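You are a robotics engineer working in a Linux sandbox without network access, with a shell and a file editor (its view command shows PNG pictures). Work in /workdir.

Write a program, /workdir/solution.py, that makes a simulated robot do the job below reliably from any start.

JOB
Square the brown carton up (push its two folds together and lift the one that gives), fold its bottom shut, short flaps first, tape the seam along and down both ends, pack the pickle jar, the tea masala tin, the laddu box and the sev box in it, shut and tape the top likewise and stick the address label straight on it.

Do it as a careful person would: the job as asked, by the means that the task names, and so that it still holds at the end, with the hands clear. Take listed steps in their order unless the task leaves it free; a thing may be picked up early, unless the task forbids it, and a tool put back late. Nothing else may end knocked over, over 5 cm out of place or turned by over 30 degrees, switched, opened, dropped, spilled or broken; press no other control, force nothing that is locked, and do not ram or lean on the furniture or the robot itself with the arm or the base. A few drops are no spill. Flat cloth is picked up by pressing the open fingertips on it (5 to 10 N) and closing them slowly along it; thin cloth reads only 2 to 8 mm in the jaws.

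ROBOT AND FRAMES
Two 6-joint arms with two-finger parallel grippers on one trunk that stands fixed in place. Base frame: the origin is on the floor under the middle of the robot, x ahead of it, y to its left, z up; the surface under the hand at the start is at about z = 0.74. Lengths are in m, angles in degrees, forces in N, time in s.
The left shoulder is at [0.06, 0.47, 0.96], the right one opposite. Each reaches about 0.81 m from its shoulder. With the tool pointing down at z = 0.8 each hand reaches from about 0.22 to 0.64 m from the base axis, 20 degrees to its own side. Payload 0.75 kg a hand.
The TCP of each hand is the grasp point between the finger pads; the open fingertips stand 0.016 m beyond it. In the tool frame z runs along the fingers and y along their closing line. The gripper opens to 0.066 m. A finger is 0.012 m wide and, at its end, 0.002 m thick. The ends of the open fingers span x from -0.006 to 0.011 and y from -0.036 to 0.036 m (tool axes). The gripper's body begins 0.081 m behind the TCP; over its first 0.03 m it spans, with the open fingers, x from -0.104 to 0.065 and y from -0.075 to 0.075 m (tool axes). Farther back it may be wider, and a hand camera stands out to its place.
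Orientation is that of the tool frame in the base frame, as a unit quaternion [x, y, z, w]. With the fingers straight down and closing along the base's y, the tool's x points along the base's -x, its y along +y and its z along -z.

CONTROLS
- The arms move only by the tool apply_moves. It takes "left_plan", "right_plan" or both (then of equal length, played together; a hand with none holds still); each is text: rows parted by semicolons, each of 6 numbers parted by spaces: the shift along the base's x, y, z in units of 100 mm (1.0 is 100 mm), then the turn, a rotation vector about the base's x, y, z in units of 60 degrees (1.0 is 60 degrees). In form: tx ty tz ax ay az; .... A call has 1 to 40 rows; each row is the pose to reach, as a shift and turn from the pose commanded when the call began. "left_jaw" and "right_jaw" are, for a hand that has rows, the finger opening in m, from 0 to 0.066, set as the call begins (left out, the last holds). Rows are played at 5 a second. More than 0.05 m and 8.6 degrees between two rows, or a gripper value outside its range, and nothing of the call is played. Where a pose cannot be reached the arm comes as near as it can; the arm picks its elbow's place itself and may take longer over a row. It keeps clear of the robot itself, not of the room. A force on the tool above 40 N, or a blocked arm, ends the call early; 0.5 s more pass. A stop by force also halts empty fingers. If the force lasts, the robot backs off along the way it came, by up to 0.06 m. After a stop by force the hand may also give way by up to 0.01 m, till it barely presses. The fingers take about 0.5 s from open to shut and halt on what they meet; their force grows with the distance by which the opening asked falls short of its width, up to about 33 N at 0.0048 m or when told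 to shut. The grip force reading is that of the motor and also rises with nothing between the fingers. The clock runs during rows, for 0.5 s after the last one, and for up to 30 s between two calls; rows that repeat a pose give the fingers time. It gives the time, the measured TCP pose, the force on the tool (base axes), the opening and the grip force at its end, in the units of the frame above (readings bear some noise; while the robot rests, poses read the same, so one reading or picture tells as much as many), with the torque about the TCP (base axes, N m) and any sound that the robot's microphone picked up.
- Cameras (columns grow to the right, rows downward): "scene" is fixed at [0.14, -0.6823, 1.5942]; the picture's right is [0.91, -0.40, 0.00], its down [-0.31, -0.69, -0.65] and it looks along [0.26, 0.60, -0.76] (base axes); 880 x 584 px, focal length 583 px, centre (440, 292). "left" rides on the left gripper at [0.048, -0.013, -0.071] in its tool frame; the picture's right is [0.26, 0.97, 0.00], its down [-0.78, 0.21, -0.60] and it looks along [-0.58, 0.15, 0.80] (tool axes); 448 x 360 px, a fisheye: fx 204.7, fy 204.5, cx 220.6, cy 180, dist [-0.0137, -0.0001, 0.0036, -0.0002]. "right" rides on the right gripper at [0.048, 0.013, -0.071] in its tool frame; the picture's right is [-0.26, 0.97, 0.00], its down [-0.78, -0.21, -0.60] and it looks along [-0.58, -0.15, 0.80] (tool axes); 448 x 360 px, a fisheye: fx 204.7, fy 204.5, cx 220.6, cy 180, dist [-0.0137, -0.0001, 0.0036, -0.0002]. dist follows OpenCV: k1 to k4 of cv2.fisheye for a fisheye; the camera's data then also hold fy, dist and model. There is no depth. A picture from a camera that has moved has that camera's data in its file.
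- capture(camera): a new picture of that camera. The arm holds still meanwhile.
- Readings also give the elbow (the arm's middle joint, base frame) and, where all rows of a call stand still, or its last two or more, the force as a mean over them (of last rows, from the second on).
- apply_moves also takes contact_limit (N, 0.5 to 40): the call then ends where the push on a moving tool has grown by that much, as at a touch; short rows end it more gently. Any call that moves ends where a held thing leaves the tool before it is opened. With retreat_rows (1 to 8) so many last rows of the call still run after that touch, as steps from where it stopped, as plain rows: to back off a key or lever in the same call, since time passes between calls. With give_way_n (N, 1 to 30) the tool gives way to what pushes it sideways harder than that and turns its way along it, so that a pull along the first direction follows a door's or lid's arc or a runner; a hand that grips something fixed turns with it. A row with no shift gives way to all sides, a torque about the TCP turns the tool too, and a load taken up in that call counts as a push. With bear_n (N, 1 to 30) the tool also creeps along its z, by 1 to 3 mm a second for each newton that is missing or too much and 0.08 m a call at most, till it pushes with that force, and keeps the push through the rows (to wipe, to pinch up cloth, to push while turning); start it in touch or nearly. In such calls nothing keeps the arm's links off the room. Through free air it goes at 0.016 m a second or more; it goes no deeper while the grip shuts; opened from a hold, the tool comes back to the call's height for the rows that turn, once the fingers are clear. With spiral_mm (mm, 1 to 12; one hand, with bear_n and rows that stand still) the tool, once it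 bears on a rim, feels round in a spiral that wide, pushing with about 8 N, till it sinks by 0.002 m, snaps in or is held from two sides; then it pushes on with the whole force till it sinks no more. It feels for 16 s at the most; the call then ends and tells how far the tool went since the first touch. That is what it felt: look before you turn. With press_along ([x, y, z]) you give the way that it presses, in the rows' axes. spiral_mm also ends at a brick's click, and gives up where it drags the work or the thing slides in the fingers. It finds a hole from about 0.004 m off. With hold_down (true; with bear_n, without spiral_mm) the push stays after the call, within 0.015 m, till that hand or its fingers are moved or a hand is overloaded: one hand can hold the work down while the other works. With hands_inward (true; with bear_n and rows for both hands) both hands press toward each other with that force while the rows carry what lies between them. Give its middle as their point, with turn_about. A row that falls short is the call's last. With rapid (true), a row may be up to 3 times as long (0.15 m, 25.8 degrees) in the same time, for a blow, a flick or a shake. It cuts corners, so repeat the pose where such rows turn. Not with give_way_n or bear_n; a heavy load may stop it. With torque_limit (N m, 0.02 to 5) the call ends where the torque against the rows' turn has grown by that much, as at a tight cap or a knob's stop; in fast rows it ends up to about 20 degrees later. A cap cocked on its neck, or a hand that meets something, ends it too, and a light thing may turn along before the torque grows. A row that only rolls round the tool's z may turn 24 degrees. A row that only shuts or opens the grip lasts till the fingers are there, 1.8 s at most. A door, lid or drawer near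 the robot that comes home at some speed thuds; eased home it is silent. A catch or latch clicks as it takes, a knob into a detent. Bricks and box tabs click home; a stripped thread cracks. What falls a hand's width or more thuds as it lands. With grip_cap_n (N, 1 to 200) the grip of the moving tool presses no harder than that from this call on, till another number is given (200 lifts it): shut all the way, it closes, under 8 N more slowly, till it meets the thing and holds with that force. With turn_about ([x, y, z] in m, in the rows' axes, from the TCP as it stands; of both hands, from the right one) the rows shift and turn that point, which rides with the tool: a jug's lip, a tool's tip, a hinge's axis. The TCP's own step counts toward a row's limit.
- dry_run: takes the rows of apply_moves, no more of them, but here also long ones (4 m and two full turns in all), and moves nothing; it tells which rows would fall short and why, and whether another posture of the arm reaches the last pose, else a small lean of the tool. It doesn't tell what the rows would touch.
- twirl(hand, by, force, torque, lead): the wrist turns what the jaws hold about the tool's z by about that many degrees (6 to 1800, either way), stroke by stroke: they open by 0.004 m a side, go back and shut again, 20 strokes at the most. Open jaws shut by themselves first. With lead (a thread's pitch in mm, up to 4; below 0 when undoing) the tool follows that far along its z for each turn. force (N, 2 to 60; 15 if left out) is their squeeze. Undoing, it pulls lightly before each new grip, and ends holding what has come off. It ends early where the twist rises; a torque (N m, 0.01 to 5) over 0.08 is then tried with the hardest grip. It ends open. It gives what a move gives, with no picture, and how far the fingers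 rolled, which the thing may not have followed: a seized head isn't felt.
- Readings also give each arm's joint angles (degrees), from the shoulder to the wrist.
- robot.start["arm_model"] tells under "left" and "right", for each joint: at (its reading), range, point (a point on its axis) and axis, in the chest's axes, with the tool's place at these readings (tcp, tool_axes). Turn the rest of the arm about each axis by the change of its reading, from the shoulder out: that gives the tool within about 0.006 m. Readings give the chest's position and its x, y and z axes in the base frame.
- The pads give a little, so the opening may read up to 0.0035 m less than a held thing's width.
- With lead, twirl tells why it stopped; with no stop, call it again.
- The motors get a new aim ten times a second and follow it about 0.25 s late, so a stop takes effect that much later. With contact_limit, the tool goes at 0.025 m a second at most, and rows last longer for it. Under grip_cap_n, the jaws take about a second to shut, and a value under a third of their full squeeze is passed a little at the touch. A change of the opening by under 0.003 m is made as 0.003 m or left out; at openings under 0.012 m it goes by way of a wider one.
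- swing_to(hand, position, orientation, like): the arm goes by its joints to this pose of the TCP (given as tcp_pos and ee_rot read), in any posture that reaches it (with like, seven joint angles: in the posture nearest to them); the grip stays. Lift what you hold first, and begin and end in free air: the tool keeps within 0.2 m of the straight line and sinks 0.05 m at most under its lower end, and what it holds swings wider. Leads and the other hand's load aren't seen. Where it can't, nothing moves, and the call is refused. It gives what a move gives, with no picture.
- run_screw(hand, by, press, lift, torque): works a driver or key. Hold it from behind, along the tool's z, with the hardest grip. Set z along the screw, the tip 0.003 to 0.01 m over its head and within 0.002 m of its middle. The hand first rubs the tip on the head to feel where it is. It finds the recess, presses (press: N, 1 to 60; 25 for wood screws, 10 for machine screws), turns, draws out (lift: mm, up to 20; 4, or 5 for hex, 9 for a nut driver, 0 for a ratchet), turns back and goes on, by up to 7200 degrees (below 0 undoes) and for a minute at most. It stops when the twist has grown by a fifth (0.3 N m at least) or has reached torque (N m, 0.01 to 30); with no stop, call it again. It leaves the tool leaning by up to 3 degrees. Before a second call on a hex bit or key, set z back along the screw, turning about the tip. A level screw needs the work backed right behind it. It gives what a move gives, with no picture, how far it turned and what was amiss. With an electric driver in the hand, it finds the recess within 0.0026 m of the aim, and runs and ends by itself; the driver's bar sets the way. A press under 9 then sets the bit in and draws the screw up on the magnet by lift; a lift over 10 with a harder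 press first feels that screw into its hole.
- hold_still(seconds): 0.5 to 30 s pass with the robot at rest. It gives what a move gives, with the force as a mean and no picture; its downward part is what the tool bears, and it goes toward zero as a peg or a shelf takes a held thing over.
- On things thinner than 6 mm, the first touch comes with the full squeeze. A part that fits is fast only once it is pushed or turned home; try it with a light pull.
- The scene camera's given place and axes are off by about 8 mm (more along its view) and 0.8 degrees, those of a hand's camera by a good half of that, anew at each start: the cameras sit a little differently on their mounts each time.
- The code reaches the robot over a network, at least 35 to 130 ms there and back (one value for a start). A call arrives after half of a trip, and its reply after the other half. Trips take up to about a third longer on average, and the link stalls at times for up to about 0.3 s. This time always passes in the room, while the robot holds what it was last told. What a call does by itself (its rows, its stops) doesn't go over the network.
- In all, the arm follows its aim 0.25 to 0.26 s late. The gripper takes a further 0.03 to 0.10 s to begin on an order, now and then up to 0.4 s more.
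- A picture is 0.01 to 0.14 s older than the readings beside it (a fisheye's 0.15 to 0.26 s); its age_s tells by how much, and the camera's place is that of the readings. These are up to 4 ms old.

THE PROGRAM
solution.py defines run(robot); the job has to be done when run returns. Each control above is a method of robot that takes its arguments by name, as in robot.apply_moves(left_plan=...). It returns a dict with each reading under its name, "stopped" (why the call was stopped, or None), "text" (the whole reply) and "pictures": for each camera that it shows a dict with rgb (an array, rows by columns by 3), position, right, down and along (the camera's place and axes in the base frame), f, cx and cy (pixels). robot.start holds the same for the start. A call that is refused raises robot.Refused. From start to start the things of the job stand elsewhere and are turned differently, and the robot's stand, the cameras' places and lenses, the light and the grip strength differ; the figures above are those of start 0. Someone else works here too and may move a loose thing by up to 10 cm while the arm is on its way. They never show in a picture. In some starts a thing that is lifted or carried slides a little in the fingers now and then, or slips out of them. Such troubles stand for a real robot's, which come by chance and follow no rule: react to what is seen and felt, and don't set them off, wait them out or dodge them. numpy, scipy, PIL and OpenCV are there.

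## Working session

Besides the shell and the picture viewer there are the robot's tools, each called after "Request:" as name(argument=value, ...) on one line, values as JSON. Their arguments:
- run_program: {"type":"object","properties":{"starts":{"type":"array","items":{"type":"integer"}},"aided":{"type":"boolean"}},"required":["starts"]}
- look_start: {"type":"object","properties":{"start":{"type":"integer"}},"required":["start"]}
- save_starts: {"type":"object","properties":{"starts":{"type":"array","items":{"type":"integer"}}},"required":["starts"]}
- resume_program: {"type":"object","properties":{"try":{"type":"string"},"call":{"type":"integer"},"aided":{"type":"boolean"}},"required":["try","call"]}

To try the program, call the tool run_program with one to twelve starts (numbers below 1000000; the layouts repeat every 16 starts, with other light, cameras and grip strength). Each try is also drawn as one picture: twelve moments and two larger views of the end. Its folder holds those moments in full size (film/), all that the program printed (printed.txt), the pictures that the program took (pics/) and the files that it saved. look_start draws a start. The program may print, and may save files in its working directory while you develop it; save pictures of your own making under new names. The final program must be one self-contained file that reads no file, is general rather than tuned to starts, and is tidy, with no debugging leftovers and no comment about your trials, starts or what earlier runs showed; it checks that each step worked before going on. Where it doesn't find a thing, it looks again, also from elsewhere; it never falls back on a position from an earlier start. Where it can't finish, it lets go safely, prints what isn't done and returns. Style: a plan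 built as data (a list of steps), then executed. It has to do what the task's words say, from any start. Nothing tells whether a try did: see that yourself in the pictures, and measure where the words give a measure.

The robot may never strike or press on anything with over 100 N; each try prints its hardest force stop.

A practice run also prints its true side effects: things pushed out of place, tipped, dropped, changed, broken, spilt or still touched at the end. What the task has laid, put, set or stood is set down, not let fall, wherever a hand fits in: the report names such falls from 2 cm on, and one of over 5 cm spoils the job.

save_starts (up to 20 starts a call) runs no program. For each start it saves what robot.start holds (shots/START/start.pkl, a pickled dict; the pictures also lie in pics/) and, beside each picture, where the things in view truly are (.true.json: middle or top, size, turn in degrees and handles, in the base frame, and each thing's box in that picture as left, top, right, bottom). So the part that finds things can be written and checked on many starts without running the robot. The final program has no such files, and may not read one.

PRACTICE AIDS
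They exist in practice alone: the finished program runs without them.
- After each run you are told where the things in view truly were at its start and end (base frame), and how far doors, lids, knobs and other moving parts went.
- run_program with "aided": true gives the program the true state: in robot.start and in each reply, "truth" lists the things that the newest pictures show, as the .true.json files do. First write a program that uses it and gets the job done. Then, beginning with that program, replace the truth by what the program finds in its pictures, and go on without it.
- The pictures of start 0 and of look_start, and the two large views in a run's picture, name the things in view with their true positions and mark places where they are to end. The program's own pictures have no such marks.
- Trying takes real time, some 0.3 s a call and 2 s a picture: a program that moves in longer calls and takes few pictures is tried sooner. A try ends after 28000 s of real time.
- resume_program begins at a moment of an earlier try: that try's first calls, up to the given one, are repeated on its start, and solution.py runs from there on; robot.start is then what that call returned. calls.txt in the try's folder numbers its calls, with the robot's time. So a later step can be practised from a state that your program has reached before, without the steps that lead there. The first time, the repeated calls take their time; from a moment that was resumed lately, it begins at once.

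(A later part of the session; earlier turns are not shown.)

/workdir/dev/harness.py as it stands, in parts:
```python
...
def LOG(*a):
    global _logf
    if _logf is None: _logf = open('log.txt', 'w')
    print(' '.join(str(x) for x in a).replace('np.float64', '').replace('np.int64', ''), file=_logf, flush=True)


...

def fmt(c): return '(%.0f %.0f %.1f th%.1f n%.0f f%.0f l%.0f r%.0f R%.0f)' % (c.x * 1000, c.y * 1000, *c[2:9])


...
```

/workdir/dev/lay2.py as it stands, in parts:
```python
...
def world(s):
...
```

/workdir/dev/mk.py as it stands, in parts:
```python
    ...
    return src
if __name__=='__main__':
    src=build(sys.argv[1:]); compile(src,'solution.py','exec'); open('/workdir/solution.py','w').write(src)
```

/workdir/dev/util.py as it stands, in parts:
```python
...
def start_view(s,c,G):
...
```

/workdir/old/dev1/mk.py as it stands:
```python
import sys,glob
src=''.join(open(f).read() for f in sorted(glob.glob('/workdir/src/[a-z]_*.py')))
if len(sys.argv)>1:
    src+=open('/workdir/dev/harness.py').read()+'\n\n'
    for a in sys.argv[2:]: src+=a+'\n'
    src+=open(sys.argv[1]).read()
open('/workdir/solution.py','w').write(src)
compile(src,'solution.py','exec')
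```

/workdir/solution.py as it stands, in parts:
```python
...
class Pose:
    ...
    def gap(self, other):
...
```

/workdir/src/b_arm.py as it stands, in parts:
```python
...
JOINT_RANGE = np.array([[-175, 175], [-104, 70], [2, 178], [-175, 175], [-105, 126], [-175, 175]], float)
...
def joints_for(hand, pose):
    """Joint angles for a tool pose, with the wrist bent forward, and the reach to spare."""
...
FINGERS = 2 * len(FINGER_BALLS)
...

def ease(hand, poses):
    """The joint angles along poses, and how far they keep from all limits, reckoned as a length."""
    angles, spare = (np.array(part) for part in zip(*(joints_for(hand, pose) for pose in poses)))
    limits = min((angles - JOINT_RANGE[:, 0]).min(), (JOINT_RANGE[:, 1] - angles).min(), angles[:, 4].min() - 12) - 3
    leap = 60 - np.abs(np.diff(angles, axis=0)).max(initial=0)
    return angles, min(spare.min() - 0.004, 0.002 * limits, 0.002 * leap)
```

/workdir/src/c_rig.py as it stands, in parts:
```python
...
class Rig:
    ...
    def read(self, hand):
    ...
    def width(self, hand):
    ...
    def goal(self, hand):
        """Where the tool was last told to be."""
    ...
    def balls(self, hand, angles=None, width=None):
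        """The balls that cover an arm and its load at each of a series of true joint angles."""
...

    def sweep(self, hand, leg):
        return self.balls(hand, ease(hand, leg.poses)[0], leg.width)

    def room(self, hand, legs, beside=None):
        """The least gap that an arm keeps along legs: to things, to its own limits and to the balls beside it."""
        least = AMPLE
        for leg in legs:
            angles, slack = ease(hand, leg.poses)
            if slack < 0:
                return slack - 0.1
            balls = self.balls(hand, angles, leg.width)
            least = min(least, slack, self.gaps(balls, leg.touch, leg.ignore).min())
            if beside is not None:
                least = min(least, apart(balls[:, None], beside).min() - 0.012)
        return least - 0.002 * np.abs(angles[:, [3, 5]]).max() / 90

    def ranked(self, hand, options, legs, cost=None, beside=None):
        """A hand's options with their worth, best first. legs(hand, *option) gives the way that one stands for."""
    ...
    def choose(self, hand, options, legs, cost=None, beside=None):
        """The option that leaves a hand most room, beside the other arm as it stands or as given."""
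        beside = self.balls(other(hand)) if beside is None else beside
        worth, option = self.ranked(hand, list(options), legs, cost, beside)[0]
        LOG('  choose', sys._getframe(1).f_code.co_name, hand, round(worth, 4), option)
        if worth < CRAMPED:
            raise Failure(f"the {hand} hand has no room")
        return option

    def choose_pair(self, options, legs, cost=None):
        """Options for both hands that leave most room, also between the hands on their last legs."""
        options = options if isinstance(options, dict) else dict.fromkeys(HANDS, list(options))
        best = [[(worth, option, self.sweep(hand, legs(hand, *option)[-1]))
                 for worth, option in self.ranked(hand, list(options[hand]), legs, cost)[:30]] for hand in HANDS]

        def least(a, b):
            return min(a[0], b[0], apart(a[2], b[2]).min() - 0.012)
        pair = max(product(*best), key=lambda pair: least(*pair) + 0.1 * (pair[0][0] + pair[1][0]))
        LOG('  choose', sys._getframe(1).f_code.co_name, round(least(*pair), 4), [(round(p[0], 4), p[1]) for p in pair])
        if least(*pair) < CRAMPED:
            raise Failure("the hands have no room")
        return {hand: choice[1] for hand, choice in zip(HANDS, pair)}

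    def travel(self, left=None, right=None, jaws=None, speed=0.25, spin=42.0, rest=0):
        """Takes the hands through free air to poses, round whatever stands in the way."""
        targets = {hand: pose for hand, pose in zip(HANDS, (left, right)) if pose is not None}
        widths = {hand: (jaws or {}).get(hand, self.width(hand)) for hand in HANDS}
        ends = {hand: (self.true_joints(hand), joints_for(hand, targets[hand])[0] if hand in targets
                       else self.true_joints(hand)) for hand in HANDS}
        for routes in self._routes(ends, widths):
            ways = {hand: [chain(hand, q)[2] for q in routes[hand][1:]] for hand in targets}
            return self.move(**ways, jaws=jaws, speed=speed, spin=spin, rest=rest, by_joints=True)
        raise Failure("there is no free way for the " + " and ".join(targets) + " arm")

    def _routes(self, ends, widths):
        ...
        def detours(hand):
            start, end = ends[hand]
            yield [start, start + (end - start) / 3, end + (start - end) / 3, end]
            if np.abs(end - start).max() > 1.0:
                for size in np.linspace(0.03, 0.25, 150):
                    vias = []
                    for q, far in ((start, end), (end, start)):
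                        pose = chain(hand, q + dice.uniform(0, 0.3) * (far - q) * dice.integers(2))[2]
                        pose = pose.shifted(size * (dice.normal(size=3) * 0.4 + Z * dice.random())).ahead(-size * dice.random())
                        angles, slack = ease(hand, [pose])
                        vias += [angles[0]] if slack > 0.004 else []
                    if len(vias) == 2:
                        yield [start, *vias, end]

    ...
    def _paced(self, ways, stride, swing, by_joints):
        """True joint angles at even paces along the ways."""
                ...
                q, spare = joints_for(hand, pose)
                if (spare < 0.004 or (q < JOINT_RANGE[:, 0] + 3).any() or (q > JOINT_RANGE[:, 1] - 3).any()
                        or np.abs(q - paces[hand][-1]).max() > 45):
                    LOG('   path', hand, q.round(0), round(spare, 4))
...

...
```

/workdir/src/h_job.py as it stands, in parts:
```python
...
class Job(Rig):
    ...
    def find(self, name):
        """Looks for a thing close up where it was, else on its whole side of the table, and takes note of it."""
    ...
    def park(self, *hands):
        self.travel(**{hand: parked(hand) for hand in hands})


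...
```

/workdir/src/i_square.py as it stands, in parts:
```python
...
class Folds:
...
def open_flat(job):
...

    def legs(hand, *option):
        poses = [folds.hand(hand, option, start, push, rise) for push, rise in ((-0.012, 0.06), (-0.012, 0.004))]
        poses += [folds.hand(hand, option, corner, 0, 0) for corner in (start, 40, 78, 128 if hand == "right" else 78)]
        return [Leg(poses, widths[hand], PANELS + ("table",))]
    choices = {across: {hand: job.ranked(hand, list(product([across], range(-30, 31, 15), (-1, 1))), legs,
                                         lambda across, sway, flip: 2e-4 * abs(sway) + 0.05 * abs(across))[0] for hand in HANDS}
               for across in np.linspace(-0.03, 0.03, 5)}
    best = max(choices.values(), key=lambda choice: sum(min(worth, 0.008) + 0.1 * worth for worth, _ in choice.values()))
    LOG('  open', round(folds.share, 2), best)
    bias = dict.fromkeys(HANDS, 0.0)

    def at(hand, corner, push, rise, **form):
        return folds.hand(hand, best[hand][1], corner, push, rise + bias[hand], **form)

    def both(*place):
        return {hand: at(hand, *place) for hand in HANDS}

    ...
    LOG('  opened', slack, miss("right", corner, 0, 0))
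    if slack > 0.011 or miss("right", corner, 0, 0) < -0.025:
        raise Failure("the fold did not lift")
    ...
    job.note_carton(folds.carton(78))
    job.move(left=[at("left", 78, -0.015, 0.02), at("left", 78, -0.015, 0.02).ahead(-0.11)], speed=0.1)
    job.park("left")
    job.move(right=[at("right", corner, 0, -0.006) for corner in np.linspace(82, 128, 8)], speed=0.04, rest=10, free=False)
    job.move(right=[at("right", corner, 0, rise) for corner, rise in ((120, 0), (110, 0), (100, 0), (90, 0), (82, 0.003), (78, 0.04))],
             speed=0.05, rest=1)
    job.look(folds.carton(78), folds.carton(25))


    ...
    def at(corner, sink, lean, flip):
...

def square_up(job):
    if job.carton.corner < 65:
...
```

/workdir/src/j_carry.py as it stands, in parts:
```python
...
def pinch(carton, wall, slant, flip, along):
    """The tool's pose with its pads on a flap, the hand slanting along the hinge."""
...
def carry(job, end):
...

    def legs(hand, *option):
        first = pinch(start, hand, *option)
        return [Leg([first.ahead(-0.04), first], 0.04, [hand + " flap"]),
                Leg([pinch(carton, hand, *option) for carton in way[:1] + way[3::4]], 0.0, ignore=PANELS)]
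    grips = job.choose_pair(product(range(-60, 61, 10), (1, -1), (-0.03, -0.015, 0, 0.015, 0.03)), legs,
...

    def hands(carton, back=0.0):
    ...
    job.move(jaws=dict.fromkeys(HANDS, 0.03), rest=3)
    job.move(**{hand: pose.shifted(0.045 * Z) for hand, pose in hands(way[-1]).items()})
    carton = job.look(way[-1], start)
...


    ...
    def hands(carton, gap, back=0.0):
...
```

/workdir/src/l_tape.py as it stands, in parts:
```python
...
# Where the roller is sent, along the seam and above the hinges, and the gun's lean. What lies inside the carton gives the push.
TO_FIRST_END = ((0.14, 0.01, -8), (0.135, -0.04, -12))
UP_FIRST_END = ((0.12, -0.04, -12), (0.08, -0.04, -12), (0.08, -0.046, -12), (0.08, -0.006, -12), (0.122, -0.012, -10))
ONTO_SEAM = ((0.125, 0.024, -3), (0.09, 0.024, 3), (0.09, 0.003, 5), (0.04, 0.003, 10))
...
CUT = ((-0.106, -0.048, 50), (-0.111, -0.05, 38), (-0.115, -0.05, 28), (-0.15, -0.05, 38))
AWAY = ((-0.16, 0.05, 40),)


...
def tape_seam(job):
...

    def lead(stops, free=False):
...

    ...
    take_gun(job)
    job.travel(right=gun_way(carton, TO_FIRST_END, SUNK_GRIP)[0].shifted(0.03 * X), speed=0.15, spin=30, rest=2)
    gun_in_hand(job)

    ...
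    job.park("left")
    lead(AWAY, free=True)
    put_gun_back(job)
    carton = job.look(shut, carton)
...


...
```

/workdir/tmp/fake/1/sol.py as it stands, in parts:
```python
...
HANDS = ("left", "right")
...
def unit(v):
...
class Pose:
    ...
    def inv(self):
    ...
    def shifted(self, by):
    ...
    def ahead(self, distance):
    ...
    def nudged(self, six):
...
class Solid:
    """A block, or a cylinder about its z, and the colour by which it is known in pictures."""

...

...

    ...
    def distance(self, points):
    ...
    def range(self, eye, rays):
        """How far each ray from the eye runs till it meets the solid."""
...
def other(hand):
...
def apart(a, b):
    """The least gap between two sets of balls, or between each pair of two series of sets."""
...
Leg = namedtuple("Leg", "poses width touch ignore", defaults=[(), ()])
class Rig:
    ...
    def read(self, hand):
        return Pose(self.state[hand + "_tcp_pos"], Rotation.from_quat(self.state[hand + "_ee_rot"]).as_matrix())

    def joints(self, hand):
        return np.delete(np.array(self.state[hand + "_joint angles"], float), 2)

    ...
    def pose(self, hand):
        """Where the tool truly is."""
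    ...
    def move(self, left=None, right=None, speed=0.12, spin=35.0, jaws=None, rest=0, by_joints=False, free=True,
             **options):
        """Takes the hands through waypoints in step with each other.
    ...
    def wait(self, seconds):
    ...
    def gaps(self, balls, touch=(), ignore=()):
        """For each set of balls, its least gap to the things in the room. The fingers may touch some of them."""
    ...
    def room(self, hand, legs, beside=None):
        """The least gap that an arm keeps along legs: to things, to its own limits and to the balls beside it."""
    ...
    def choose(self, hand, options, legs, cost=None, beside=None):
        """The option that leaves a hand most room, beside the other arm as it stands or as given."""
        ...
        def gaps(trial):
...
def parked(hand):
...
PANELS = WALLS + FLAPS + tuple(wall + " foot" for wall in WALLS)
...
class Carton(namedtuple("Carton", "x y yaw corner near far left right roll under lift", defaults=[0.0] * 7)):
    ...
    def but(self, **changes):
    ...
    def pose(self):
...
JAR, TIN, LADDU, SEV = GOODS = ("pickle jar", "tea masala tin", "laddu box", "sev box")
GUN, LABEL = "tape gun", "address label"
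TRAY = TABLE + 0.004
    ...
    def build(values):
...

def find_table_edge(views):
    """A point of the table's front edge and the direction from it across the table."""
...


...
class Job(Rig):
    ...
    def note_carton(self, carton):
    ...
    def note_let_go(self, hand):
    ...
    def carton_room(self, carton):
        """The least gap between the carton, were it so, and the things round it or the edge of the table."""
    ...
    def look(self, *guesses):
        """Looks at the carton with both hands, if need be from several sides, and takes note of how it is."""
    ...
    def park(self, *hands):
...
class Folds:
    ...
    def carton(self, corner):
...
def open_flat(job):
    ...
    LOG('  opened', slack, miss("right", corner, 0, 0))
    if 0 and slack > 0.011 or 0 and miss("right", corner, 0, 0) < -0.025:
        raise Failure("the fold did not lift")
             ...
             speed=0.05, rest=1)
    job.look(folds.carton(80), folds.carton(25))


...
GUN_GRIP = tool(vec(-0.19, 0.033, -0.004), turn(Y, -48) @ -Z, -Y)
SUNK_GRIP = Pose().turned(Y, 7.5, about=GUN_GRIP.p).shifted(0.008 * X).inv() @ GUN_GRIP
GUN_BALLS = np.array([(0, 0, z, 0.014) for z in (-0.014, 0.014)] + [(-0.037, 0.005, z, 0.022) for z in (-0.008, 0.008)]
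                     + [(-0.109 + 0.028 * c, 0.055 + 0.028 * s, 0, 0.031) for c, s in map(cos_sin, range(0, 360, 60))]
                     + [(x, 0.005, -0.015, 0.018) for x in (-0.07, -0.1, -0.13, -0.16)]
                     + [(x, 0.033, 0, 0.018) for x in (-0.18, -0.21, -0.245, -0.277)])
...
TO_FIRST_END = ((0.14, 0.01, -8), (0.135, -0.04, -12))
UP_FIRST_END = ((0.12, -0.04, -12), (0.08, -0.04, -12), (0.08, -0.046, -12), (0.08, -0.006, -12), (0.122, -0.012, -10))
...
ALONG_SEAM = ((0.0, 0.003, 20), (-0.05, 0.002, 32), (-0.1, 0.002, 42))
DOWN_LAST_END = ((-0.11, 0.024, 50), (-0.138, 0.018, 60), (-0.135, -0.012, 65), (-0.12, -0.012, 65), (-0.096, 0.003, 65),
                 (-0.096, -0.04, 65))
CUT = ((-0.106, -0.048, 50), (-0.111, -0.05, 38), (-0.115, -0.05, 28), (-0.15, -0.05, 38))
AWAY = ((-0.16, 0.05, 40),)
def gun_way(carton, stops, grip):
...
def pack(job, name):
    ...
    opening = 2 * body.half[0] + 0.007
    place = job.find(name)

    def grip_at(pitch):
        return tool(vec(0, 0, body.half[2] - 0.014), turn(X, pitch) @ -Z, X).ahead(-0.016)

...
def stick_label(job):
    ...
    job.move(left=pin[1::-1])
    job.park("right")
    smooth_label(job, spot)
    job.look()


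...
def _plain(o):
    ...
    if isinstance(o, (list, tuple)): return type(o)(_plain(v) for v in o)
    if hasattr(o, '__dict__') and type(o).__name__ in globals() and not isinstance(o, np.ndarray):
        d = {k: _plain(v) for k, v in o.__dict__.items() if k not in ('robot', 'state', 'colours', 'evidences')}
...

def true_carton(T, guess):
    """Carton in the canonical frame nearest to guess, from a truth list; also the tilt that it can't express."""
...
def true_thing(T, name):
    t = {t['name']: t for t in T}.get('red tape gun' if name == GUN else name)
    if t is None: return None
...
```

```bash
cd /workdir; python3 - <<'E'
import re
def sub(f,a,b,n=1):
    s=open(f).read(); assert a in s,(f,a); open(f,'w').write(s.replace(a,b) if n==0 else s.replace(a,b,n))
sub('src/b_arm.py','''def ease(hand, poses):
    """The joint angles along poses, and how far they keep from all limits, reckoned as a length."""
    angles, spare = (np.array(part) for part in zip(*(joints_for(hand, pose) for pose in poses)))
    limits = min((angles - JOINT_RANGE[:, 0]).min(), (JOINT_RANGE[:, 1] - angles).min(), angles[:, 4].min() - 12) - 3
    leap = 60 - np.abs(np.diff(angles, axis=0)).max(initial=0)
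    return angles, min(spare.min() - 0.004, 0.002 * limits, 0.002 * leap)
''','')
s=open('src/b_arm.py').read().rstrip()+'\n'; open('src/b_arm.py','w').write(s)
sub('src/c_rig.py','''    def sweep(self, hand, leg):
        return self.balls(hand, ease(hand, leg.poses)[0], leg.width)
''','''    def leeway(self, hand, angles):
        """How many degrees true joint angles, and their readings, keep from the joints' limits."""
        both = np.array([angles, angles - self.errors[hand].values[:6]])
        return min((both - JOINT_RANGE[:, 0]).min(), (JOINT_RANGE[:, 1] - both).min())

    def ease(self, hand, poses):
        """The joint angles along poses, and how far they keep from all limits, reckoned as a length."""
        angles, spare = (np.array(part) for part in zip(*(joints_for(hand, pose) for pose in poses)))
        limits = min(self.leeway(hand, angles) - 2, angles[:, 4].min() - 15, 60 - np.abs(np.diff(angles, axis=0)).max(initial=0))
        return angles, min(spare.min() - 0.004, 0.002 * limits)

    def sweep(self, hand, leg):
        return self.balls(hand, self.ease(hand, leg.poses)[0], leg.width)
''')
sub('src/c_rig.py','angles, slack = ease(hand, leg.poses)','angles, slack = self.ease(hand, leg.poses)')
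sub('src/c_rig.py','angles, slack = ease(hand, [pose])','angles, slack = self.ease(hand, [pose])')
sub('src/c_rig.py','''                if (spare < 0.004 or (q < JOINT_RANGE[:, 0] + 3).any() or (q > JOINT_RANGE[:, 1] - 3).any()
                        or np.abs(q - paces[hand][-1]).max() > 45):''','''                if spare < 0.001 or self.leeway(hand, q) < 0 or np.abs(q - paces[hand][-1]).max() > 45:''')
sub('src/j_carry.py','way[:1] + way[3::4]','way[:1] + way[3::2]')
E
cat > dev/ed.py <<'E'
def sub(f,a,b,n=1):
    f=f if '/' in f else '/workdir/src/'+f
    s=open(f).read(); assert a in s,(f,a); open(f,'w').write(s.replace(a,b) if n==0 else s.replace(a,b,n))
E
cd dev; time python3 fake.py 1; grep -v " mv\|vantage" ../tmp/fake/1/log.txt | cut -c1-220 | tail -n +9
```

```text
  choose set_corners right 0.0134 (24, -1)
== 3 stand it bottom up [33] sim 60 real 2
  choose carry -0.0004 [((0.0049), (40, 1, 0)), ((-0.0004), (-30, -1, -0.015))]
   path left [ 39.  51.  28.  31. 129.  52.] 0.0068
!! [39] attempt 0 Failure("the left arm can't follow its path") [('stand_up', 1384), ('carry', 1376), ('move', 416), ('_paced', 570)]
STOPPED at 3 stand it bottom up
real	0m5.218s
user	0m4.870s
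sys	0m0.153s
```

```bash
cd /workdir/dev; python3 - <<'E'
from ed import sub
sub('j_carry.py','''                Leg([pinch(carton, hand, *option) for carton in way[:1] + way[3::2]], 0.0, ignore=PANELS)]''','''                Leg([pinch(carton, hand, *option) for carton in way[:1] + way[3::2]], 0.0, ignore=PANELS)]''')
sub('j_carry.py','''        first = pinch(start, hand, *option)
        return [Leg([first.ahead(-0.04), first], 0.04, [hand + " flap"]),
                Leg([pinch(carton, hand, *option) for carton in way[:1] + way[3::2]], 0.0, ignore=PANELS)]''','''        poses = [pinch(carton, hand, *option) for carton in way[:1] + way[3::2]]
        return [Leg([poses[0].ahead(-0.045), poses[0]], 0.04, [hand + " flap"]),
                Leg(poses + [poses[-1].ahead(-0.04)], 0.0, ignore=PANELS)]''')
sub('j_carry.py','''    job.move(**{hand: pose.shifted(0.045 * Z) for hand, pose in hands(way[-1]).items()})''','''    job.move(**hands(way[-1], 0.04))''')
E
time python3 fake.py 1; grep -v " mv\|vantage" ../tmp/fake/1/log.txt | cut -c1-220 | tail -n +9
```

```text
  choose set_corners right 0.0134 (24, -1)
== 3 stand it bottom up [33] sim 60 real 2
  choose carry -0.0215 [((-0.0112), (30, 1, 0)), ((-0.0215), (-30, -1, 0.015))]
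!! [33] attempt 0 Failure('the hands have no room') [('stand_up', 1384), ('carry', 1362), ('choose_pair', 496)]
STOPPED at 3 stand it bottom up
real	0m4.787s
user	0m4.553s
sys	0m0.098s
```

```bash
cd /workdir/dev; python3 - <<'E'
from ed import sub
sub('j_carry.py','''Leg(poses + [poses[-1].ahead(-0.04)], 0.0, ignore=PANELS)]''','''Leg(poses, 0.0, ignore=PANELS)]''')
sub('j_carry.py','''    job.move(**hands(way[-1], 0.04))''','''    job.back_off(*HANDS)''')
sub('c_rig.py','''    def travel(self''','''    def back_off(self, *hands):
        """Takes hands a short way out of what they are at: backward and upward, as far as there is room for that."""
        def legs(hand, *direction):
            return [Leg([self.goal(hand).shifted(distance * unit(direction)) for distance in (0.02, 0.045)], self.width(hand))]
        ways = {}
        for hand in hands:
            usual = unit(Z - self.goal(hand).R[:, 2])
            directions = [tuple(usual)] + [way for way in product((-1, 0, 1), (-1, 0, 1), (0, 0.5, 1.5)) if any(way)]
            best = self.ranked(hand, directions, legs, lambda *way: -0.01 * unit(way) @ usual, self.balls(other(hand)))[0][1]
            ways[hand] = legs(hand, *best)[0].poses[-1]
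        self.move(**ways, speed=0.1)

    def travel(self''')
E
time python3 fake.py 1; grep -v " mv\|vantage" ../tmp/fake/1/log.txt | cut -c1-220 | tail -n +9
```

```text
  choose set_corners right 0.0134 (24, -1)
== 3 stand it bottom up [33] sim 60 real 2
  choose carry -0.0006 [((0.0049), (40, 1, 0)), ((-0.0006), (-30, -1, -0.015))]
== 4 bring the carton to the tape gun for its bottom [43] sim 79 real 4
  station [  0.36  -0.07 -26.  ] -0.0024
  choose carry 0.0173 [((0.0173), (20, 1, 0)), ((0.0189), (0, -1, 0))]
== 5 fold the bottom's short flaps [53] sim 96 real 7
  choose push_flaps 0.0089 [((0.0112), (0.0, (154.0), 25, 15, 90)), ((0.0089), (0.0, (-26.0), 25, -15, 270))]
== 6 fold the bottom's long flaps [60] sim 118 real 9
  choose fold_long_flaps 0.0019 [((0.0183), (-45, 1, -0.08)), ((0.0019), (24, -10, -1, -0.02))]
  choose push_long_flap right 0.0195 (0.0, (-116.00000000000001), 15, 15, 135)
  choose push_long_flap left 0.019 (0.0, (64.00000000000001), 35, 30, 315)
== 7 tape the bottom [77] sim 154 real 14
   path right [ 23.  48.  11.  27.  96. -29.] 0.0
!! [85] attempt 0 Failure("the right arm can't follow its path") [('tape_seam', 1655), ('travel', 519), ('move', 416), ('_paced', 582)]
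STOPPED at 7 tape the bottom
real	0m14.805s
user	0m14.695s
sys	0m0.098s
```

```bash
cd /workdir/dev; cat > fake.py <<'E'
# fake.py LAYOUT [last]: runs the plan against an ideal kinematic robot, perception = expectation
import sys,os,pickle,numpy as np
from scipy.spatial.transform import Rotation
sys.path.insert(0,'/workdir/dev')
from mk import build
from lay2 import world
def fake(n,last=99):
    os.makedirs(f'/workdir/tmp/fake/{n}',exist_ok=True); os.chdir(f'/workdir/tmp/fake/{n}')
    T=world(n)
    if 'red tape gun' not in T: T['red tape gun']=dict(centre=[0.46,T['address label']['centre'][1]+0.17,0.769],yaw=-2)
    if 'address label' not in T: T['address label']=dict(centre=[0.39,T['red tape gun']['centre'][1]-0.17,0.815],yaw=-95)
    for k,t in T.items(): t['name']=k
    def before(job,index):
        g['JOB']=job
        if index==0:
            c,_=g['true_carton'](list(T.values()),g['Carton'](0,0,0,2)); job.note_carton(c)
            from util import start_view
            job.edge=g['find_table_edge']([start_view(n,'scene',g)]); g['LOG']('flat',g['fmt'](c),'edge',job.edge.p,g['heading'](job.edge.R[:,0])); job.park('left','right'); return True
        f.grip={'pack':0.045,'tape':0.022}.get(g['PLAN'][index][0][:4],0.0026)
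        if index>last: return True
    g={'__name__':'sol','FAKE':dict(world=list(T.values()),before=before)}
    src=build([]).replace('if slack > 0.011 or','if 0 and slack > 0.011 or 0 and').replace('job.look(folds.carton(78), folds','job.look(folds.carton(80), folds')
    open('sol.py','w').write(src); exec(compile(src,'sol.py','exec'),g)
    class Fake:
        class Refused(Exception): pass
        def __init__(s):
            s.start=pickle.load(open(f'/workdir/shots/{n}/start.pkl','rb')); s.pics=s.start['pictures']
            s.st={k:v for k,v in s.start.items() if k!='pictures'}; s.st['stopped']=None; s.st['text']=''; s.grip=0
        def apply_moves(s,**k):
            for h in ('left','right'):
                if h+'_jaw' in k: s.st[h+'_width']=k[h+'_jaw'] or (s.grip if h=='right' or s.grip!=0.022 else 0)
                if h+'_plan' not in k: continue
                rows=np.array([r.split() for r in k[h+'_plan'].split(';')],float)/np.repeat([10,3/np.pi],3)
                P=getattr(s,h,g['Pose'](s.st[h+'_tcp_pos'],Rotation.from_quat(s.st[h+'_ee_rot']).as_matrix()))
                Q=P.nudged(rows[-1]); setattr(s,h,Q); q=g['joints_for'](h,Q)[0]
                q=q-sys._getframe(2).f_locals['rows'][-1][h][2]; Q=g['chain'](h,q)[2]
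                s.st[h+'_tcp_pos']=list(Q.p); s.st[h+'_ee_rot']=list(Rotation.from_matrix(Q.R).as_quat()); s.st[h+'_joint angles']=list(np.insert(q,2,0))
            s.st['time_s']+=len(rows)/5+0.5
            return dict(s.st)
        def capture(s,camera): return dict(pictures={camera:s.pics[camera]})
        def hold_still(s,seconds): s.st['time_s']+=seconds; return dict(s.st)
    f=Fake(); g['run'](f); return g
if __name__=='__main__': fake(*map(int,sys.argv[1:]))
E
cat > t_station.py <<'E'
from fake import *
for n in map(int,sys.argv[1].split(',')):
    g=fake(n,3); globals().update({k:v for k,v in g.items() if not k.startswith('__')}); job=JOB
    stops = TO_FIRST_END + UP_FIRST_END[1:4] + ALONG_SEAM[1:2] + DOWN_LAST_END[1::2] + CUT[2:] + AWAY
    start=job.carton; res=[]
    for x,y,yaw in product(np.arange(0.30, 0.43, 0.015), np.arange(-0.13, 0.04, 0.02), range(-56, -13, 6)):
        c=start.but(x=x,y=y,yaw=yaw,left=0.,right=0.); r=job.carton_room(c)
        if r<0: continue
        job.note_carton(c); job.note_let_go('right')
        r2=job.room("right", [Leg([job.places[GUN] @ GUN_GRIP], 0.05, ignore=(GUN, "table"))])
        job.load["right"] = np.c_[SUNK_GRIP.inv() @ GUN_BALLS[:, :3], GUN_BALLS[:, 3]]
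        way=gun_way(c, stops, SUNK_GRIP)
        sp=[joints_for('right',p) for p in way]
        ang,slack=job.ease('right',way)
        gp=job.gaps(job.balls('right',ang,0.022),(),PANELS+(GUN,))
        res.append((min(r,r2,slack,gp.min()),x,y,yaw,r,r2,slack,min(s[1] for s in sp),np.argmin([s[1] for s in sp]),gp.min(),gp.argmin(),ang[:,4].min(),ang[:,4].max()))
    print(n,'gun',job.places[GUN].p,'edge',job.edge.p)
    for r in sorted(res)[::-1][:5]: print('  ',np.round(r,3))
E
python3 t_station.py 1,0,2,12
```

```text
1 gun [ 0.5799 -0.3468  0.769 ] edge [0.256 0.036 0.74 ]
   [ -0.013   0.405  -0.05  -32.      0.043   0.017  -0.013  -0.001   0.      0.076  10.     65.147  94.879]
   [ -0.014   0.375  -0.03  -26.      0.013   0.017  -0.014  -0.007   0.      0.048  10.     62.706  94.421]
   [ -0.014   0.42   -0.07  -32.      0.042   0.017  -0.014  -0.006   0.      0.064   1.     62.212  94.651]
   [ -0.014   0.39   -0.05  -32.      0.028   0.017  -0.014   0.004  11.      0.064  10.     66.125  96.414]
   [ -0.015   0.42   -0.07  -38.      0.04    0.017  -0.015  -0.011  11.      0.076   1.     65.662 101.   ]
0 gun [ 0.6299 -0.3745  0.769 ] edge [ 0.288 -0.4    0.74 ]
   [ -0.013   0.405  -0.05  -32.      0.011   0.017  -0.013  -0.001   0.      0.076  10.     65.147  94.879]
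   [ -0.014   0.42   -0.07  -32.      0.026   0.017  -0.014  -0.006   0.      0.064   1.     62.212  94.651]
   [ -0.015   0.42   -0.07  -38.      0.026   0.017  -0.015  -0.011  11.      0.076   1.     65.662 101.   ]
   [ -0.015   0.405  -0.07  -38.      0.011   0.017  -0.015  -0.011  11.      0.084  10.     63.672 102.089]
   [ -0.016   0.405  -0.07  -32.      0.011   0.017  -0.016   0.006   0.      0.076  10.     63.203  91.282]
2 gun [ 0.579  -0.2415  0.769 ] edge [ 0.248 -0.4    0.74 ]
   [ -0.324   0.405  -0.01  -44.      0.011  -0.007  -0.324  -0.061   7.     -0.175  10.    119.121 135.642]
   [ -0.331   0.42   -0.01  -44.      0.002  -0.001  -0.331  -0.059   7.     -0.175  11.    118.418 133.745]
   [ -0.343   0.405   0.01  -44.      0.011   0.005  -0.343  -0.079   7.     -0.175  10.    116.717 136.126]
   [ -0.344   0.405  -0.01  -50.      0.012  -0.011  -0.344  -0.102   7.     -0.175  10.    115.573 144.291]
   [ -0.349   0.42   -0.01  -50.      0.009  -0.006  -0.349  -0.1     7.     -0.175  10.    115.141 141.724]
12 gun [ 0.588 -0.237  0.769] edge [ 0.244 -0.068  0.74 ]
   [ -0.012   0.36   -0.01  -26.      0.01    0.018  -0.012  -0.004   0.      0.035  10.     65.716  99.187]
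   [ -0.014   0.375  -0.03  -26.      0.006   0.018  -0.014  -0.007   0.      0.048  10.     62.706  94.421]
   [ -0.015   0.36   -0.03  -26.      0.01    0.018  -0.015   0.004   0.      0.035  10.     63.823  91.928]
   [ -0.016   0.375  -0.05  -32.      0.      0.009  -0.016   0.003  11.      0.053  10.     65.3    98.2  ]
   [ -0.017   0.36   -0.05  -32.      0.01    0.001  -0.017   0.001  11.      0.041  10.     63.436 100.436]
```

```bash
cd /workdir/dev; cat > t_station2.py <<'E'
from fake import *
g=fake(1,3); globals().update({k:v for k,v in g.items() if not k.startswith('__')}); job=JOB
stops = TO_FIRST_END + UP_FIRST_END + ONTO_SEAM+ALONG_SEAM + DOWN_LAST_END + CUT + AWAY
for x,y,yaw in ((0.375,-0.09,-38),(0.36,-0.03,-26)):
    c=job.carton.but(x=x,y=y,yaw=yaw,left=0.,right=0.)
    for s,p in zip(stops,gun_way(c, stops, SUNK_GRIP)):
        q,sp=joints_for('right',p); print(s,q.round(0),round(sp,3),p.p.round(3))
E
python3 t_station2.py;  grep -v " mv\|vantage" ../tmp/fake/2/log.txt | cut -c1-220 | tail -n 8
```

```text
(0.14, 0.01, -8) [ 20.  20.  61.  24.  73. -31.] 0.057 [ 0.536 -0.209  1.107]
(0.135, -0.04, -12) [ 18.  21.  70.  30.  67. -36.] 0.078 [ 0.542 -0.214  1.053]
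(0.12, -0.04, -12) [ 20.  19.  73.  29.  65. -35.] 0.085 [ 0.531 -0.205  1.053]
(0.08, -0.04, -12) [ 24.  15.  79.  28.  62. -32.] 0.102 [ 0.499 -0.18   1.053]
(0.08, -0.046, -12) [ 24.  15.  80.  28.  61. -33.] 0.105 [ 0.499 -0.18   1.047]
(0.08, -0.006, -12) [ 24.  15.  72.  27.  67. -29.] 0.084 [ 0.499 -0.18   1.087]
(0.122, -0.012, -10) [ 21.  18.  68.  26.  69. -32.] 0.073 [ 0.527 -0.202  1.083]
(0.125, 0.024, -3) [ 26.  15.  64.  18.  71. -27.] 0.064 [ 0.511 -0.19   1.126]
(0.09, 0.024, 3) [ 35.   9.  72.   8.  65. -19.] 0.083 [ 0.467 -0.155  1.129]
(0.09, 0.003, 5) [ 37.   8.  77.   5.  60. -18.] 0.098 [ 0.461 -0.151  1.109]
(0.04, 0.003, 10) [48.  5. 81. -7. 58. -5.] 0.11 [ 0.408 -0.109  1.11 ]
(0.0, 0.003, 20) [ 64.   7.  82. -26.  62.  12.] 0.111 [ 0.349 -0.063  1.106]
(-0.05, 0.002, 32) [ 79.  15.  76. -43.  72.  24.] 0.093 [ 0.278 -0.008  1.093]
(-0.1, 0.002, 42) [ 90.  27.  63. -52.  84.  28.] 0.06 [0.214 0.042 1.077]
(-0.11, 0.024, 50) [ 94.  35.  51. -58.  92.  23.] 0.036 [0.189 0.062 1.083]
(-0.138, 0.018, 60) [100.  52.  31. -66. 101.  16.] 0.009 [0.147 0.094 1.052]
(-0.135, -0.012, 65) [100.  56.  35. -69. 100.  19.] 0.013 [0.141 0.099 1.008]
(-0.12, -0.012, 65) [ 99.  51.  43. -69.  98.  23.] 0.024 [0.153 0.09  1.008]
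(-0.096, 0.003, 65) [ 98.  45.  52. -69.  96.  24.] 0.038 [0.172 0.075 1.023]
(-0.096, -0.04, 65) [ 98.  47.  56. -68.  93.  30.] 0.046 [0.172 0.075 0.98 ]
(-0.106, -0.048, 50) [ 94.  36.  64. -58.  85.  34.] 0.064 [0.192 0.06  1.011]
(-0.111, -0.05, 38) [ 89.  27.  71. -50.  77.  35.] 0.081 [0.215 0.041 1.032]
(-0.115, -0.05, 28) [ 84.  20.  76. -42.  70.  33.] 0.095 [0.237 0.024 1.046]
(-0.15, -0.05, 38) [ 93.  32.  62. -50.  82.  34.] 0.058 [0.184 0.065 1.032]
(-0.16, 0.05, 40) [ 95.  42.  27. -52. 100.  14.] 0.006 [0.172 0.075 1.129]
(0.14, 0.01, -8) [ 28.  41.  25.  25.  88. -28.] 0.004 [ 0.542 -0.113  1.107]
(0.135, -0.04, -12) [ 27.  38.  42.  29.  79. -34.] 0.021 [ 0.55  -0.117  1.053]
(0.12, -0.04, -12) [ 28.  35.  47.  29.  76. -34.] 0.029 [ 0.536 -0.11   1.053]
(0.08, -0.04, -12) [ 32.  29.  58.  28.  70. -33.] 0.049 [ 0.5   -0.093  1.053]
(0.08, -0.046, -12) [ 32.  29.  59.  29.  69. -33.] 0.052 [ 0.5   -0.093  1.047]
(0.08, -0.006, -12) [ 32.  30.  49.  27.  77. -29.] 0.033 [ 0.5   -0.093  1.087]
(0.122, -0.012, -10) [ 29.  35.  41.  27.  80. -31.] 0.02 [ 0.532 -0.108  1.083]
(0.125, 0.024, -3) [ 33.  32.  37.  19.  82. -28.] 0.015 [ 0.513 -0.099  1.126]
(0.09, 0.024, 3) [ 41.  22.  53.  11.  72. -25.] 0.041 [ 0.463 -0.075  1.129]
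(0.09, 0.003, 5) [ 42.  19.  61.   9.  66. -25.] 0.057 [ 0.457 -0.072  1.109]
(0.04, 0.003, 10) [ 52.  14.  69.  -2.  61. -14.] 0.077 [ 0.396 -0.042  1.11 ]
(0.0, 0.003, 20) [ 66.  12.  74. -21.  60.   1.] 0.09 [ 0.329 -0.009  1.106]
(-0.05, 0.002, 32) [ 82.  16.  74. -40.  66.  17.] 0.087 [0.248 0.03  1.093]
(-0.1, 0.002, 42) [ 94.  26.  65. -51.  77.  23.] 0.066 [0.175 0.066 1.077]
(-0.11, 0.024, 50) [ 99.  32.  57. -58.  84.  21.] 0.048 [0.146 0.08  1.083]
(-0.138, 0.018, 60) [105.  44.  46. -66.  92.  19.] 0.028 [0.099 0.103 1.052]
(-0.135, -0.012, 65) [106.  48.  49. -69.  92.  23.] 0.033 [0.092 0.106 1.008]
(-0.12, -0.012, 65) [105.  45.  54. -69.  90.  25.] 0.043 [0.106 0.1   1.008]
(-0.096, 0.003, 65) [103.  41.  60. -70.  88.  25.] 0.054 [0.127 0.089 1.023]
(-0.096, -0.04, 65) [103.  43.  64. -70.  85.  31.] 0.063 [0.127 0.089 0.98 ]
(-0.106, -0.048, 50) [ 98.  33.  69. -60.  77.  32.] 0.075 [0.15  0.078 1.011]
(-0.111, -0.05, 38) [ 93.  25.  73. -50.  70.  30.] 0.086 [0.176 0.065 1.032]
(-0.115, -0.05, 28) [ 87.  20.  76. -40.  64.  26.] 0.095 [0.202 0.053 1.046]
(-0.15, -0.05, 38) [ 97.  30.  66. -49.  75.  30.] 0.068 [0.141 0.082 1.032]
(-0.16, 0.05, 40) [ 99.  35.  38. -49.  91.  14.] 0.017 [0.127 0.089 1.129]
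== 2 square the carton up [5] sim 7 real 1
  open 0.6 {'left': ((0.008221417751561164), ((0.0), 30, -1)), 'right': ((0.009710098383281688), ((0.0), 15, -1))}
  level {'left': (-0.007000456717482728), 'right': (-0.007000389768304971)}
  misses {'left': (3.61738493492858e-07), 'right': (2.8068658071589425e-05)}
  opened 0.016864804167973695 -0.006557135251391677
   path left [  57.   10.  145. -113.   25. -176.] 0.3665
!! [18] attempt 0 Failure("the left arm can't follow its path") [('square_up', 1339), ('open_flat', 1311), ('move', 416), ('_paced', 582)]
STOPPED at 2 square the carton up
```

```bash
cd /workdir/dev; python3 - <<'E'
from ed import sub
sub('l_tape.py','TO_FIRST_END = ((0.14, 0.01, -8), (0.135, -0.04, -12))','TO_FIRST_END = ((0.14, -0.04, -12),)')
sub('l_tape.py','AWAY = ((-0.16, 0.05, 40),)\n','')
sub('l_tape.py','stops = TO_FIRST_END + UP_FIRST_END[1:4] + ALONG_SEAM[1:2] + DOWN_LAST_END[1::2] + CUT[2:] + AWAY','stops = TO_FIRST_END + ONTO_SEAM[::3] + ALONG_SEAM[1:2] + DOWN_LAST_END[1::2] + CUT[3:]')
sub('l_tape.py','TO_FIRST_END, SUNK_GRIP)[0].shifted(0.03 * X)','TO_FIRST_END, SUNK_GRIP)[0]')
sub('l_tape.py','    lead(AWAY, free=True)\n','    job.back_off("right")\n')
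sub('i_square.py','''    job.move(left=[at("left", 78, -0.015, 0.02), at("left", 78, -0.015, 0.02).ahead(-0.11)], speed=0.1)
''','''    job.move(left=at("left", 78, -0.012, 0.02), speed=0.1)
''')
E
cat > allfake.sh <<'E'
cd /workdir/dev
echo ${1:-0 1 2 3 4 5 6 7 8 9 10 11 12 13 14 15} | tr ' ' '\n' | OMP_NUM_THREADS=1 xargs -P2 -I{} python3 fake.py {}
for n in ${1:-0 1 2 3 4 5 6 7 8 9 10 11 12 13 14 15}; do echo "--- $n"; grep -B1 -A1 '!!' ../tmp/fake/$n/log.txt | grep -v " mv"| cut -c1-200; grep END ../tmp/fake/$n/log.txt; done
E
time bash allfake.sh "1 2"
```

```text
--- 1
  choose pack left -0.0185 (180, 10, 0)
!! [179] attempt 0 Failure('the left hand has no room') [('pack', 1725), ('choose', 482)]
STOPPED at 14 pack the laddu box
--- 2
  choose set_corners right -0.1339 (36, -1)
!! [27] attempt 0 Failure('the right hand has no room') [('square_up', 1342), ('set_corners', 1327), ('choose', 482)]
STOPPED at 2 square the carton up
real	0m24.342s
user	0m25.713s
sys	0m0.202s
```

```bash
cd /workdir/dev; python3 - <<'E'
from ed import sub
sub('c_rig.py',"LOG('  choose', sys._getframe(1).f_code.co_name, hand, round(worth, 4), option)","LOG('  choose', sys._getframe(1).f_code.co_name, hand, round(worth, 4), option, explain(self, hand, legs(hand, *option), beside))")
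sub('c_rig.py',"[(round(p[0], 4), p[1]) for p in pair])","[(round(p[0], 4), p[1], explain(self, h, legs(h, *p[1]))) for h, p in zip(HANDS, pair)])")
sub('i_square.py',"LOG('  open', round(folds.share, 2), best)","LOG('  open', round(folds.share, 2), [(round(b[0], 4), b[1], explain(job, h, legs(h, *b[1]))) for h, b in best.items()])")
sub('./harness.py','''def fmt(c)''','''def explain(job, hand, legs, beside=None):
    out = []
    for k, leg in enumerate(legs):
        angles, slack = job.ease(hand, leg.poses)
        spare = [joints_for(hand, p)[1] for p in leg.poses]
        out.append((slack, f'L{k} reach@{np.argmin(spare)}' if abs(min(spare) - 0.004 - slack) < 1e-9 else f'L{k} joints {angles.min(0).round()}..{angles.max(0).round()}'))
        balls = job.balls(hand, angles, leg.width)
        for name, solids in job.solids.items():
            if name in leg.ignore: continue
            f = FINGERS if name in leg.touch else 0
            for s in solids:
                d = s.distance(balls[:, f:, :3]) - balls[:, f:, 3]; i, j = np.unravel_index(d.argmin(), d.shape)
                out.append((d.min(), f'L{k}@{i} ball{j + f} {name}'))
        if beside is not None: out.append((apart(balls[:, None], beside).min() - 0.012, f'L{k} other arm'))
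    d, text = min(out)
    return f'<{d * 1000:.0f} {text}>' if d < 0.006 else ''


def fmt(c)''')
sub('./harness.py',".replace('np.int64', '')",".replace('np.int64', '').replace('0000000001', '').replace('00000', '')")
E
time bash allfake.sh "1 2"; grep -v " mv\|vantage" ../tmp/fake/1/log.txt | cut -c1-220 | tail -n +3
```

```text
--- 1
  choose pack left -0.0185 (180, 10, 0) <-14 L1 other arm>
!! [179] attempt 0 Failure('the left hand has no room') [('pack', 1725), ('choose', 482)]
STOPPED at 14 pack the laddu box
--- 2
  choose set_corners right -0.1339 (36, -1) <-31 L0 reach@2>
!! [27] attempt 0 Failure('the right hand has no room') [('square_up', 1342), ('set_corners', 1327), ('choose', 482)]
STOPPED at 2 square the carton up
== 1 find the other things [1] sim 3 real 0
== 2 square the carton up [5] sim 6 real 1
  open 0.5 [((0.0173), ((-0.03), 0, -1), ''), ((0.0177), ((-0.03), 0, -1), '')]
  level {'left': (-0.00699985336136999), 'right': (-0.007000111105201046)}
  misses {'left': (-3.460444153446929e-08), 'right': (2.7798499509290586e-05)}
  opened 0.016864526535617104 -0.006557136155310728
  choose set_corners right 0.0134 (24, -1) 
== 3 stand it bottom up [33] sim 60 real 2
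  choose carry -0.0006 [((0.0049), (40, 1, 0), ''), ((-0.0006), (-30, -1, -0.015), '<4 L0@0 ball36 trunk>')]
== 4 bring the carton to the tape gun for its bottom [43] sim 78 real 5
  station [  0.39  -0.07 -32.  ] 0.0141
  choose carry 0.0175 [((0.0175), (20, 1, 0), ''), ((0.0189), (0, -1, 0), '')]
== 5 fold the bottom's short flaps [53] sim 94 real 7
  choose push_flaps 0.0088 [((0.011), (0.0, (148.0), 25, 15, 90), ''), ((0.0088), (0.0, (-32.0), 25, -15, 270), '')]
== 6 fold the bottom's long flaps [60] sim 117 real 10
  choose fold_long_flaps 0.0019 [((0.0186), (-45, 1, -0.08), ''), ((0.0019), (24, -10, -1, -0.02), '<2 L0@2 ball36 near flap>')]
  choose push_long_flap right 0.0195 (0.0, (-122.0), 15, 15, 135) 
  choose push_long_flap left 0.019 (0.0, (58.0000), 35, 30, 315) 
== 7 tape the bottom [77] sim 153 real 15
  choose tape_seam left 0.0182 (-0.03, (148.0), 50, 0, 180) 
  choose tape_seam left 0.0102 (-0.04, (58.0000), 45, 0, 225) 
== 8 tip the carton over [112] sim 237 real 17
  choose tip_over 0.0036 [((0.0036), (45, 35, -1), ''), ((0.0172), (55, 35, 1), '')]
== 9 stand it on its bottom [121] sim 256 real 18
  choose carry 0.01 [((0.01), (40, 1, 0), ''), ((0.01), (-40, -1, 0), '')]
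== 10 spread the short flaps [131] sim 275 real 21
  choose push_flaps 0.018 [((0.018), (0.0, (90.0), 30, 0, 180), ''), ((0.0181), (0.0, (-90.0), 30, 0, 180), '')]
== 11 spread the long flaps [138] sim 285 real 22
  choose push_flaps 0.0054 [((0.0065), (0.0, (3.508354649267438e-15), 10, 30, 180), ''), ((0.0054), (0.0, (-180.0), 30, 30, 0), '')]
== 12 pack the pickle jar [145] sim 303 real 24
  choose pack left 0.0007 (0, 0, 180) <2 L1@1 ball11 left flap>
== 13 pack the tea masala tin [161] sim 332 real 25
  choose pack left -0.0008 (0, 0, 180) <0 L1@1 ball11 left flap>
== 14 pack the laddu box [177] sim 361 real 26
  choose pack left -0.0185 (180, 10, 0) <-14 L1 other arm>
!! [179] attempt 0 Failure('the left hand has no room') [('pack', 1725), ('choose', 482)]
STOPPED at 14 pack the laddu box
real	0m27.105s
user	0m28.005s
sys	0m0.236s
```

```bash
cd /workdir/dev; python3 - <<'E'
from ed import sub
sub('h_job.py','''        self.travel(**{hand: parked(hand) for hand in hands})''','''        away = [hand for hand in hands if self.goal(hand).gap(parked(hand))[0] > 0.03]
        if away:
            self.travel(**{hand: parked(hand) for hand in away})''')
sub('m_pack.py','''    place = job.find(name)

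    def grip_at''','''    job.park("right")
    place = job.find(name)

    def grip_at''')
s=open('/workdir/src/i_square.py').read()
a=s.index('    job.park("left")\n    option = job.choose("right", product((24'); b=s.index('def square_up')
s=s[:a]+'''
    def legs(hand, *option):
        return [Leg([at(corner, 0, *option) for corner in (carton.corner, 110, 134)], 0.0, PANELS)]
    choices = {hand: job.ranked(hand, list(product((24, 12, 0), (1, -1))), legs, lambda lean, flip: 2e-4 * (24 - lean))[0] for hand in HANDS}
    hand = "right" if choices["right"][0] > 0 else "left"
    option = choices[hand][1]
    job.park(other(hand))
    job.travel(**{hand: at(carton.corner, -0.03, *option)}, jaws={hand: 0.0}, rest=1)
    job.move(**{hand: at(carton.corner, -0.008, *option)}, speed=0.05, rest=1)
    job.move(**{hand: [at(corner, 0.004, *option) for corner in np.linspace(carton.corner, 134, 8)]}, speed=0.05, free=False)
    job.wait(seconds)
    job.move(**{hand: [at(corner, 0, *option) for corner in np.linspace(134, 115, 4)] + [at(110, -0.04, *option)]}, speed=0.06)
    job.look(folds.carton(90))


'''+s[b:]
open('/workdir/src/i_square.py','w').write(s)
E
time bash allfake.sh
```

```text
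--- 0
  choose tip_over -0.1083 [((-0.1083), (55, 45, -1), '<-7 L1 joints [ 26.  18.  43. -46.  38.  -7.]..[ 81.  62.  96.  59. 106.  90.]>'), ((0.0172), (55, 35, 1), '')]
!! [112] attempt 0 Failure('the hands have no room') [('tip_over', 1423), ('choose_pair', 496)]
STOPPED at 8 tip the carton over
--- 1
  choose push_flaps -0.1011 [((-0.1011), (0.0, (3.508354649267438e-15), 0, 30, 0), '<-1 L0 reach@0>'), ((0.0188), (0.0, (-180.0), 0, 30, 180), '')]
!! [213] attempt 0 Failure('the hands have no room') [('raise_long_flaps', 1493), ('push_flaps', 1470), ('choose_pair', 496)]
STOPPED at 17 raise the long flaps
--- 2
   path left [ 48.  61.  15.   1. 103. 160.] 0.0004
!! [27] attempt 0 Failure("the left arm can't follow its path") [('square_up', 1348), ('set_corners', 1335), ('travel', 519), ('move', 416), ('_paced', 582)]
STOPPED at 2 square the carton up
--- 3
  choose pack left -0.0136 (0, 0, 180) <-12 L0@1 ball19 left flap>
!! [180] attempt 0 Failure('the left hand has no room') [('pack', 1732), ('choose', 482)]
STOPPED at 14 pack the laddu box
--- 4
  choose carry -0.0158 [((-0.0158), (30, 1, 0.03), '<-10 L0@1 ball36 trunk>'), ((-0.0072), (-30, -1, -0.015), '<-2 L0@0 ball36 trunk>')]
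!! [33] attempt 0 Failure('the hands have no room') [('stand_up', 1402), ('carry', 1380), ('choose_pair', 496)]
STOPPED at 3 stand it bottom up
--- 5
  choose push_flaps -0.1011 [((-0.1011), (0.0, (3.508354649267438e-15), 0, 30, 0), '<-1 L0 reach@0>'), ((0.0188), (0.0, (-180.0), 0, 30, 180), '')]
!! [213] attempt 0 Failure('the hands have no room') [('raise_long_flaps', 1493), ('push_flaps', 1470), ('choose_pair', 496)]
STOPPED at 17 raise the long flaps
--- 6
  choose tip_over -0.1083 [((-0.1083), (55, 45, -1), '<-7 L1 joints [ 26.  18.  43. -46.  38.  -7.]..[ 81.  62.  96.  59. 106.  90.]>'), ((0.0172), (55, 35, 1), '')]
!! [112] attempt 0 Failure('the hands have no room') [('tip_over', 1423), ('choose_pair', 496)]
STOPPED at 8 tip the carton over
--- 7
  choose push_flaps -0.1011 [((-0.1011), (0.0, (3.508354649267438e-15), 0, 30, 0), '<-1 L0 reach@0>'), ((0.0188), (0.0, (-180.0), 0, 30, 180), '')]
!! [213] attempt 0 Failure('the hands have no room') [('raise_long_flaps', 1493), ('push_flaps', 1470), ('choose_pair', 496)]
STOPPED at 17 raise the long flaps
--- 8
  choose tip_over -0.1141 [((-0.1141), (55, 15, -1), '<-236 L1 joints [ 26.  11.  32. -90.  21. -27.]..[ 90.  73. 116.  79.  95. 150.]>'), ((0.0172), (55, 35, 1), '')]
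!! [112] attempt 0 Failure('the hands have no room') [('tip_over', 1423), ('choose_pair', 496)]
STOPPED at 8 tip the carton over
--- 9
  choose push_flaps -0.1011 [((-0.1011), (0.0, (3.508354649267438e-15), 0, 30, 0), '<-1 L0 reach@0>'), ((0.0188), (0.0, (-180.0), 0, 30, 180), '')]
!! [213] attempt 0 Failure('the hands have no room') [('raise_long_flaps', 1493), ('push_flaps', 1470), ('choose_pair', 496)]
STOPPED at 17 raise the long flaps
--- 10
  choose carry -0.0155 [((-0.0155), (30, 1, 0.03), '<-10 L0@1 ball36 trunk>'), ((0.0025), (-30, -1, -0.015), '')]
!! [33] attempt 0 Failure('the hands have no room') [('stand_up', 1402), ('carry', 1380), ('choose_pair', 496)]
STOPPED at 3 stand it bottom up
--- 11
  choose push_flaps -0.1011 [((-0.1011), (0.0, (3.508354649267438e-15), 0, 30, 0), '<-1 L0 reach@0>'), ((0.0188), (0.0, (-180.0), 0, 30, 180), '')]
!! [213] attempt 0 Failure('the hands have no room') [('raise_long_flaps', 1493), ('push_flaps', 1470), ('choose_pair', 496)]
STOPPED at 17 raise the long flaps
--- 12
  choose tip_over -0.1022 [((-0.1022), (45, 45, -1), '<-0 L1 joints [ 26.  10.  41. -43.  36.   4.]..[ 85.  61. 105.  53. 108. 109.]>'), ((0.0173), (55, 35, 1), '')]
!! [112] attempt 0 Failure('the hands have no room') [('tip_over', 1423), ('choose_pair', 496)]
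STOPPED at 8 tip the carton over
--- 13
  choose carry -0.0117 [((-0.0117), (30, 1, 0.03), '<-6 L0@1 ball36 trunk>'), ((0.0005), (-30, -1, -0.015), '<6 L0 joints [  61.   11.  150. -128.   53.  166.]..[  70.   19.  155. -117.   53.  170.]>'
!! [33] attempt 0 Failure('the hands have no room') [('stand_up', 1402), ('carry', 1380), ('choose_pair', 496)]
STOPPED at 3 stand it bottom up
--- 14
   path left [ 52.  60.  16.   1. 103. 122.] 0.0006
!! [25] attempt 0 Failure("the left arm can't follow its path") [('square_up', 1348), ('set_corners', 1335), ('travel', 519), ('move', 416), ('_paced', 582)]
STOPPED at 2 square the carton up
--- 15
  choose push_flaps -0.1011 [((-0.1011), (0.0, (3.508354649267438e-15), 0, 30, 0), '<-1 L0 reach@0>'), ((0.0188), (0.0, (-180.0), 0, 30, 180), '')]
!! [213] attempt 0 Failure('the hands have no room') [('raise_long_flaps', 1493), ('push_flaps', 1470), ('choose_pair', 496)]
STOPPED at 17 raise the long flaps
real	2m29.779s
user	4m30.044s
sys	0m1.304s
```

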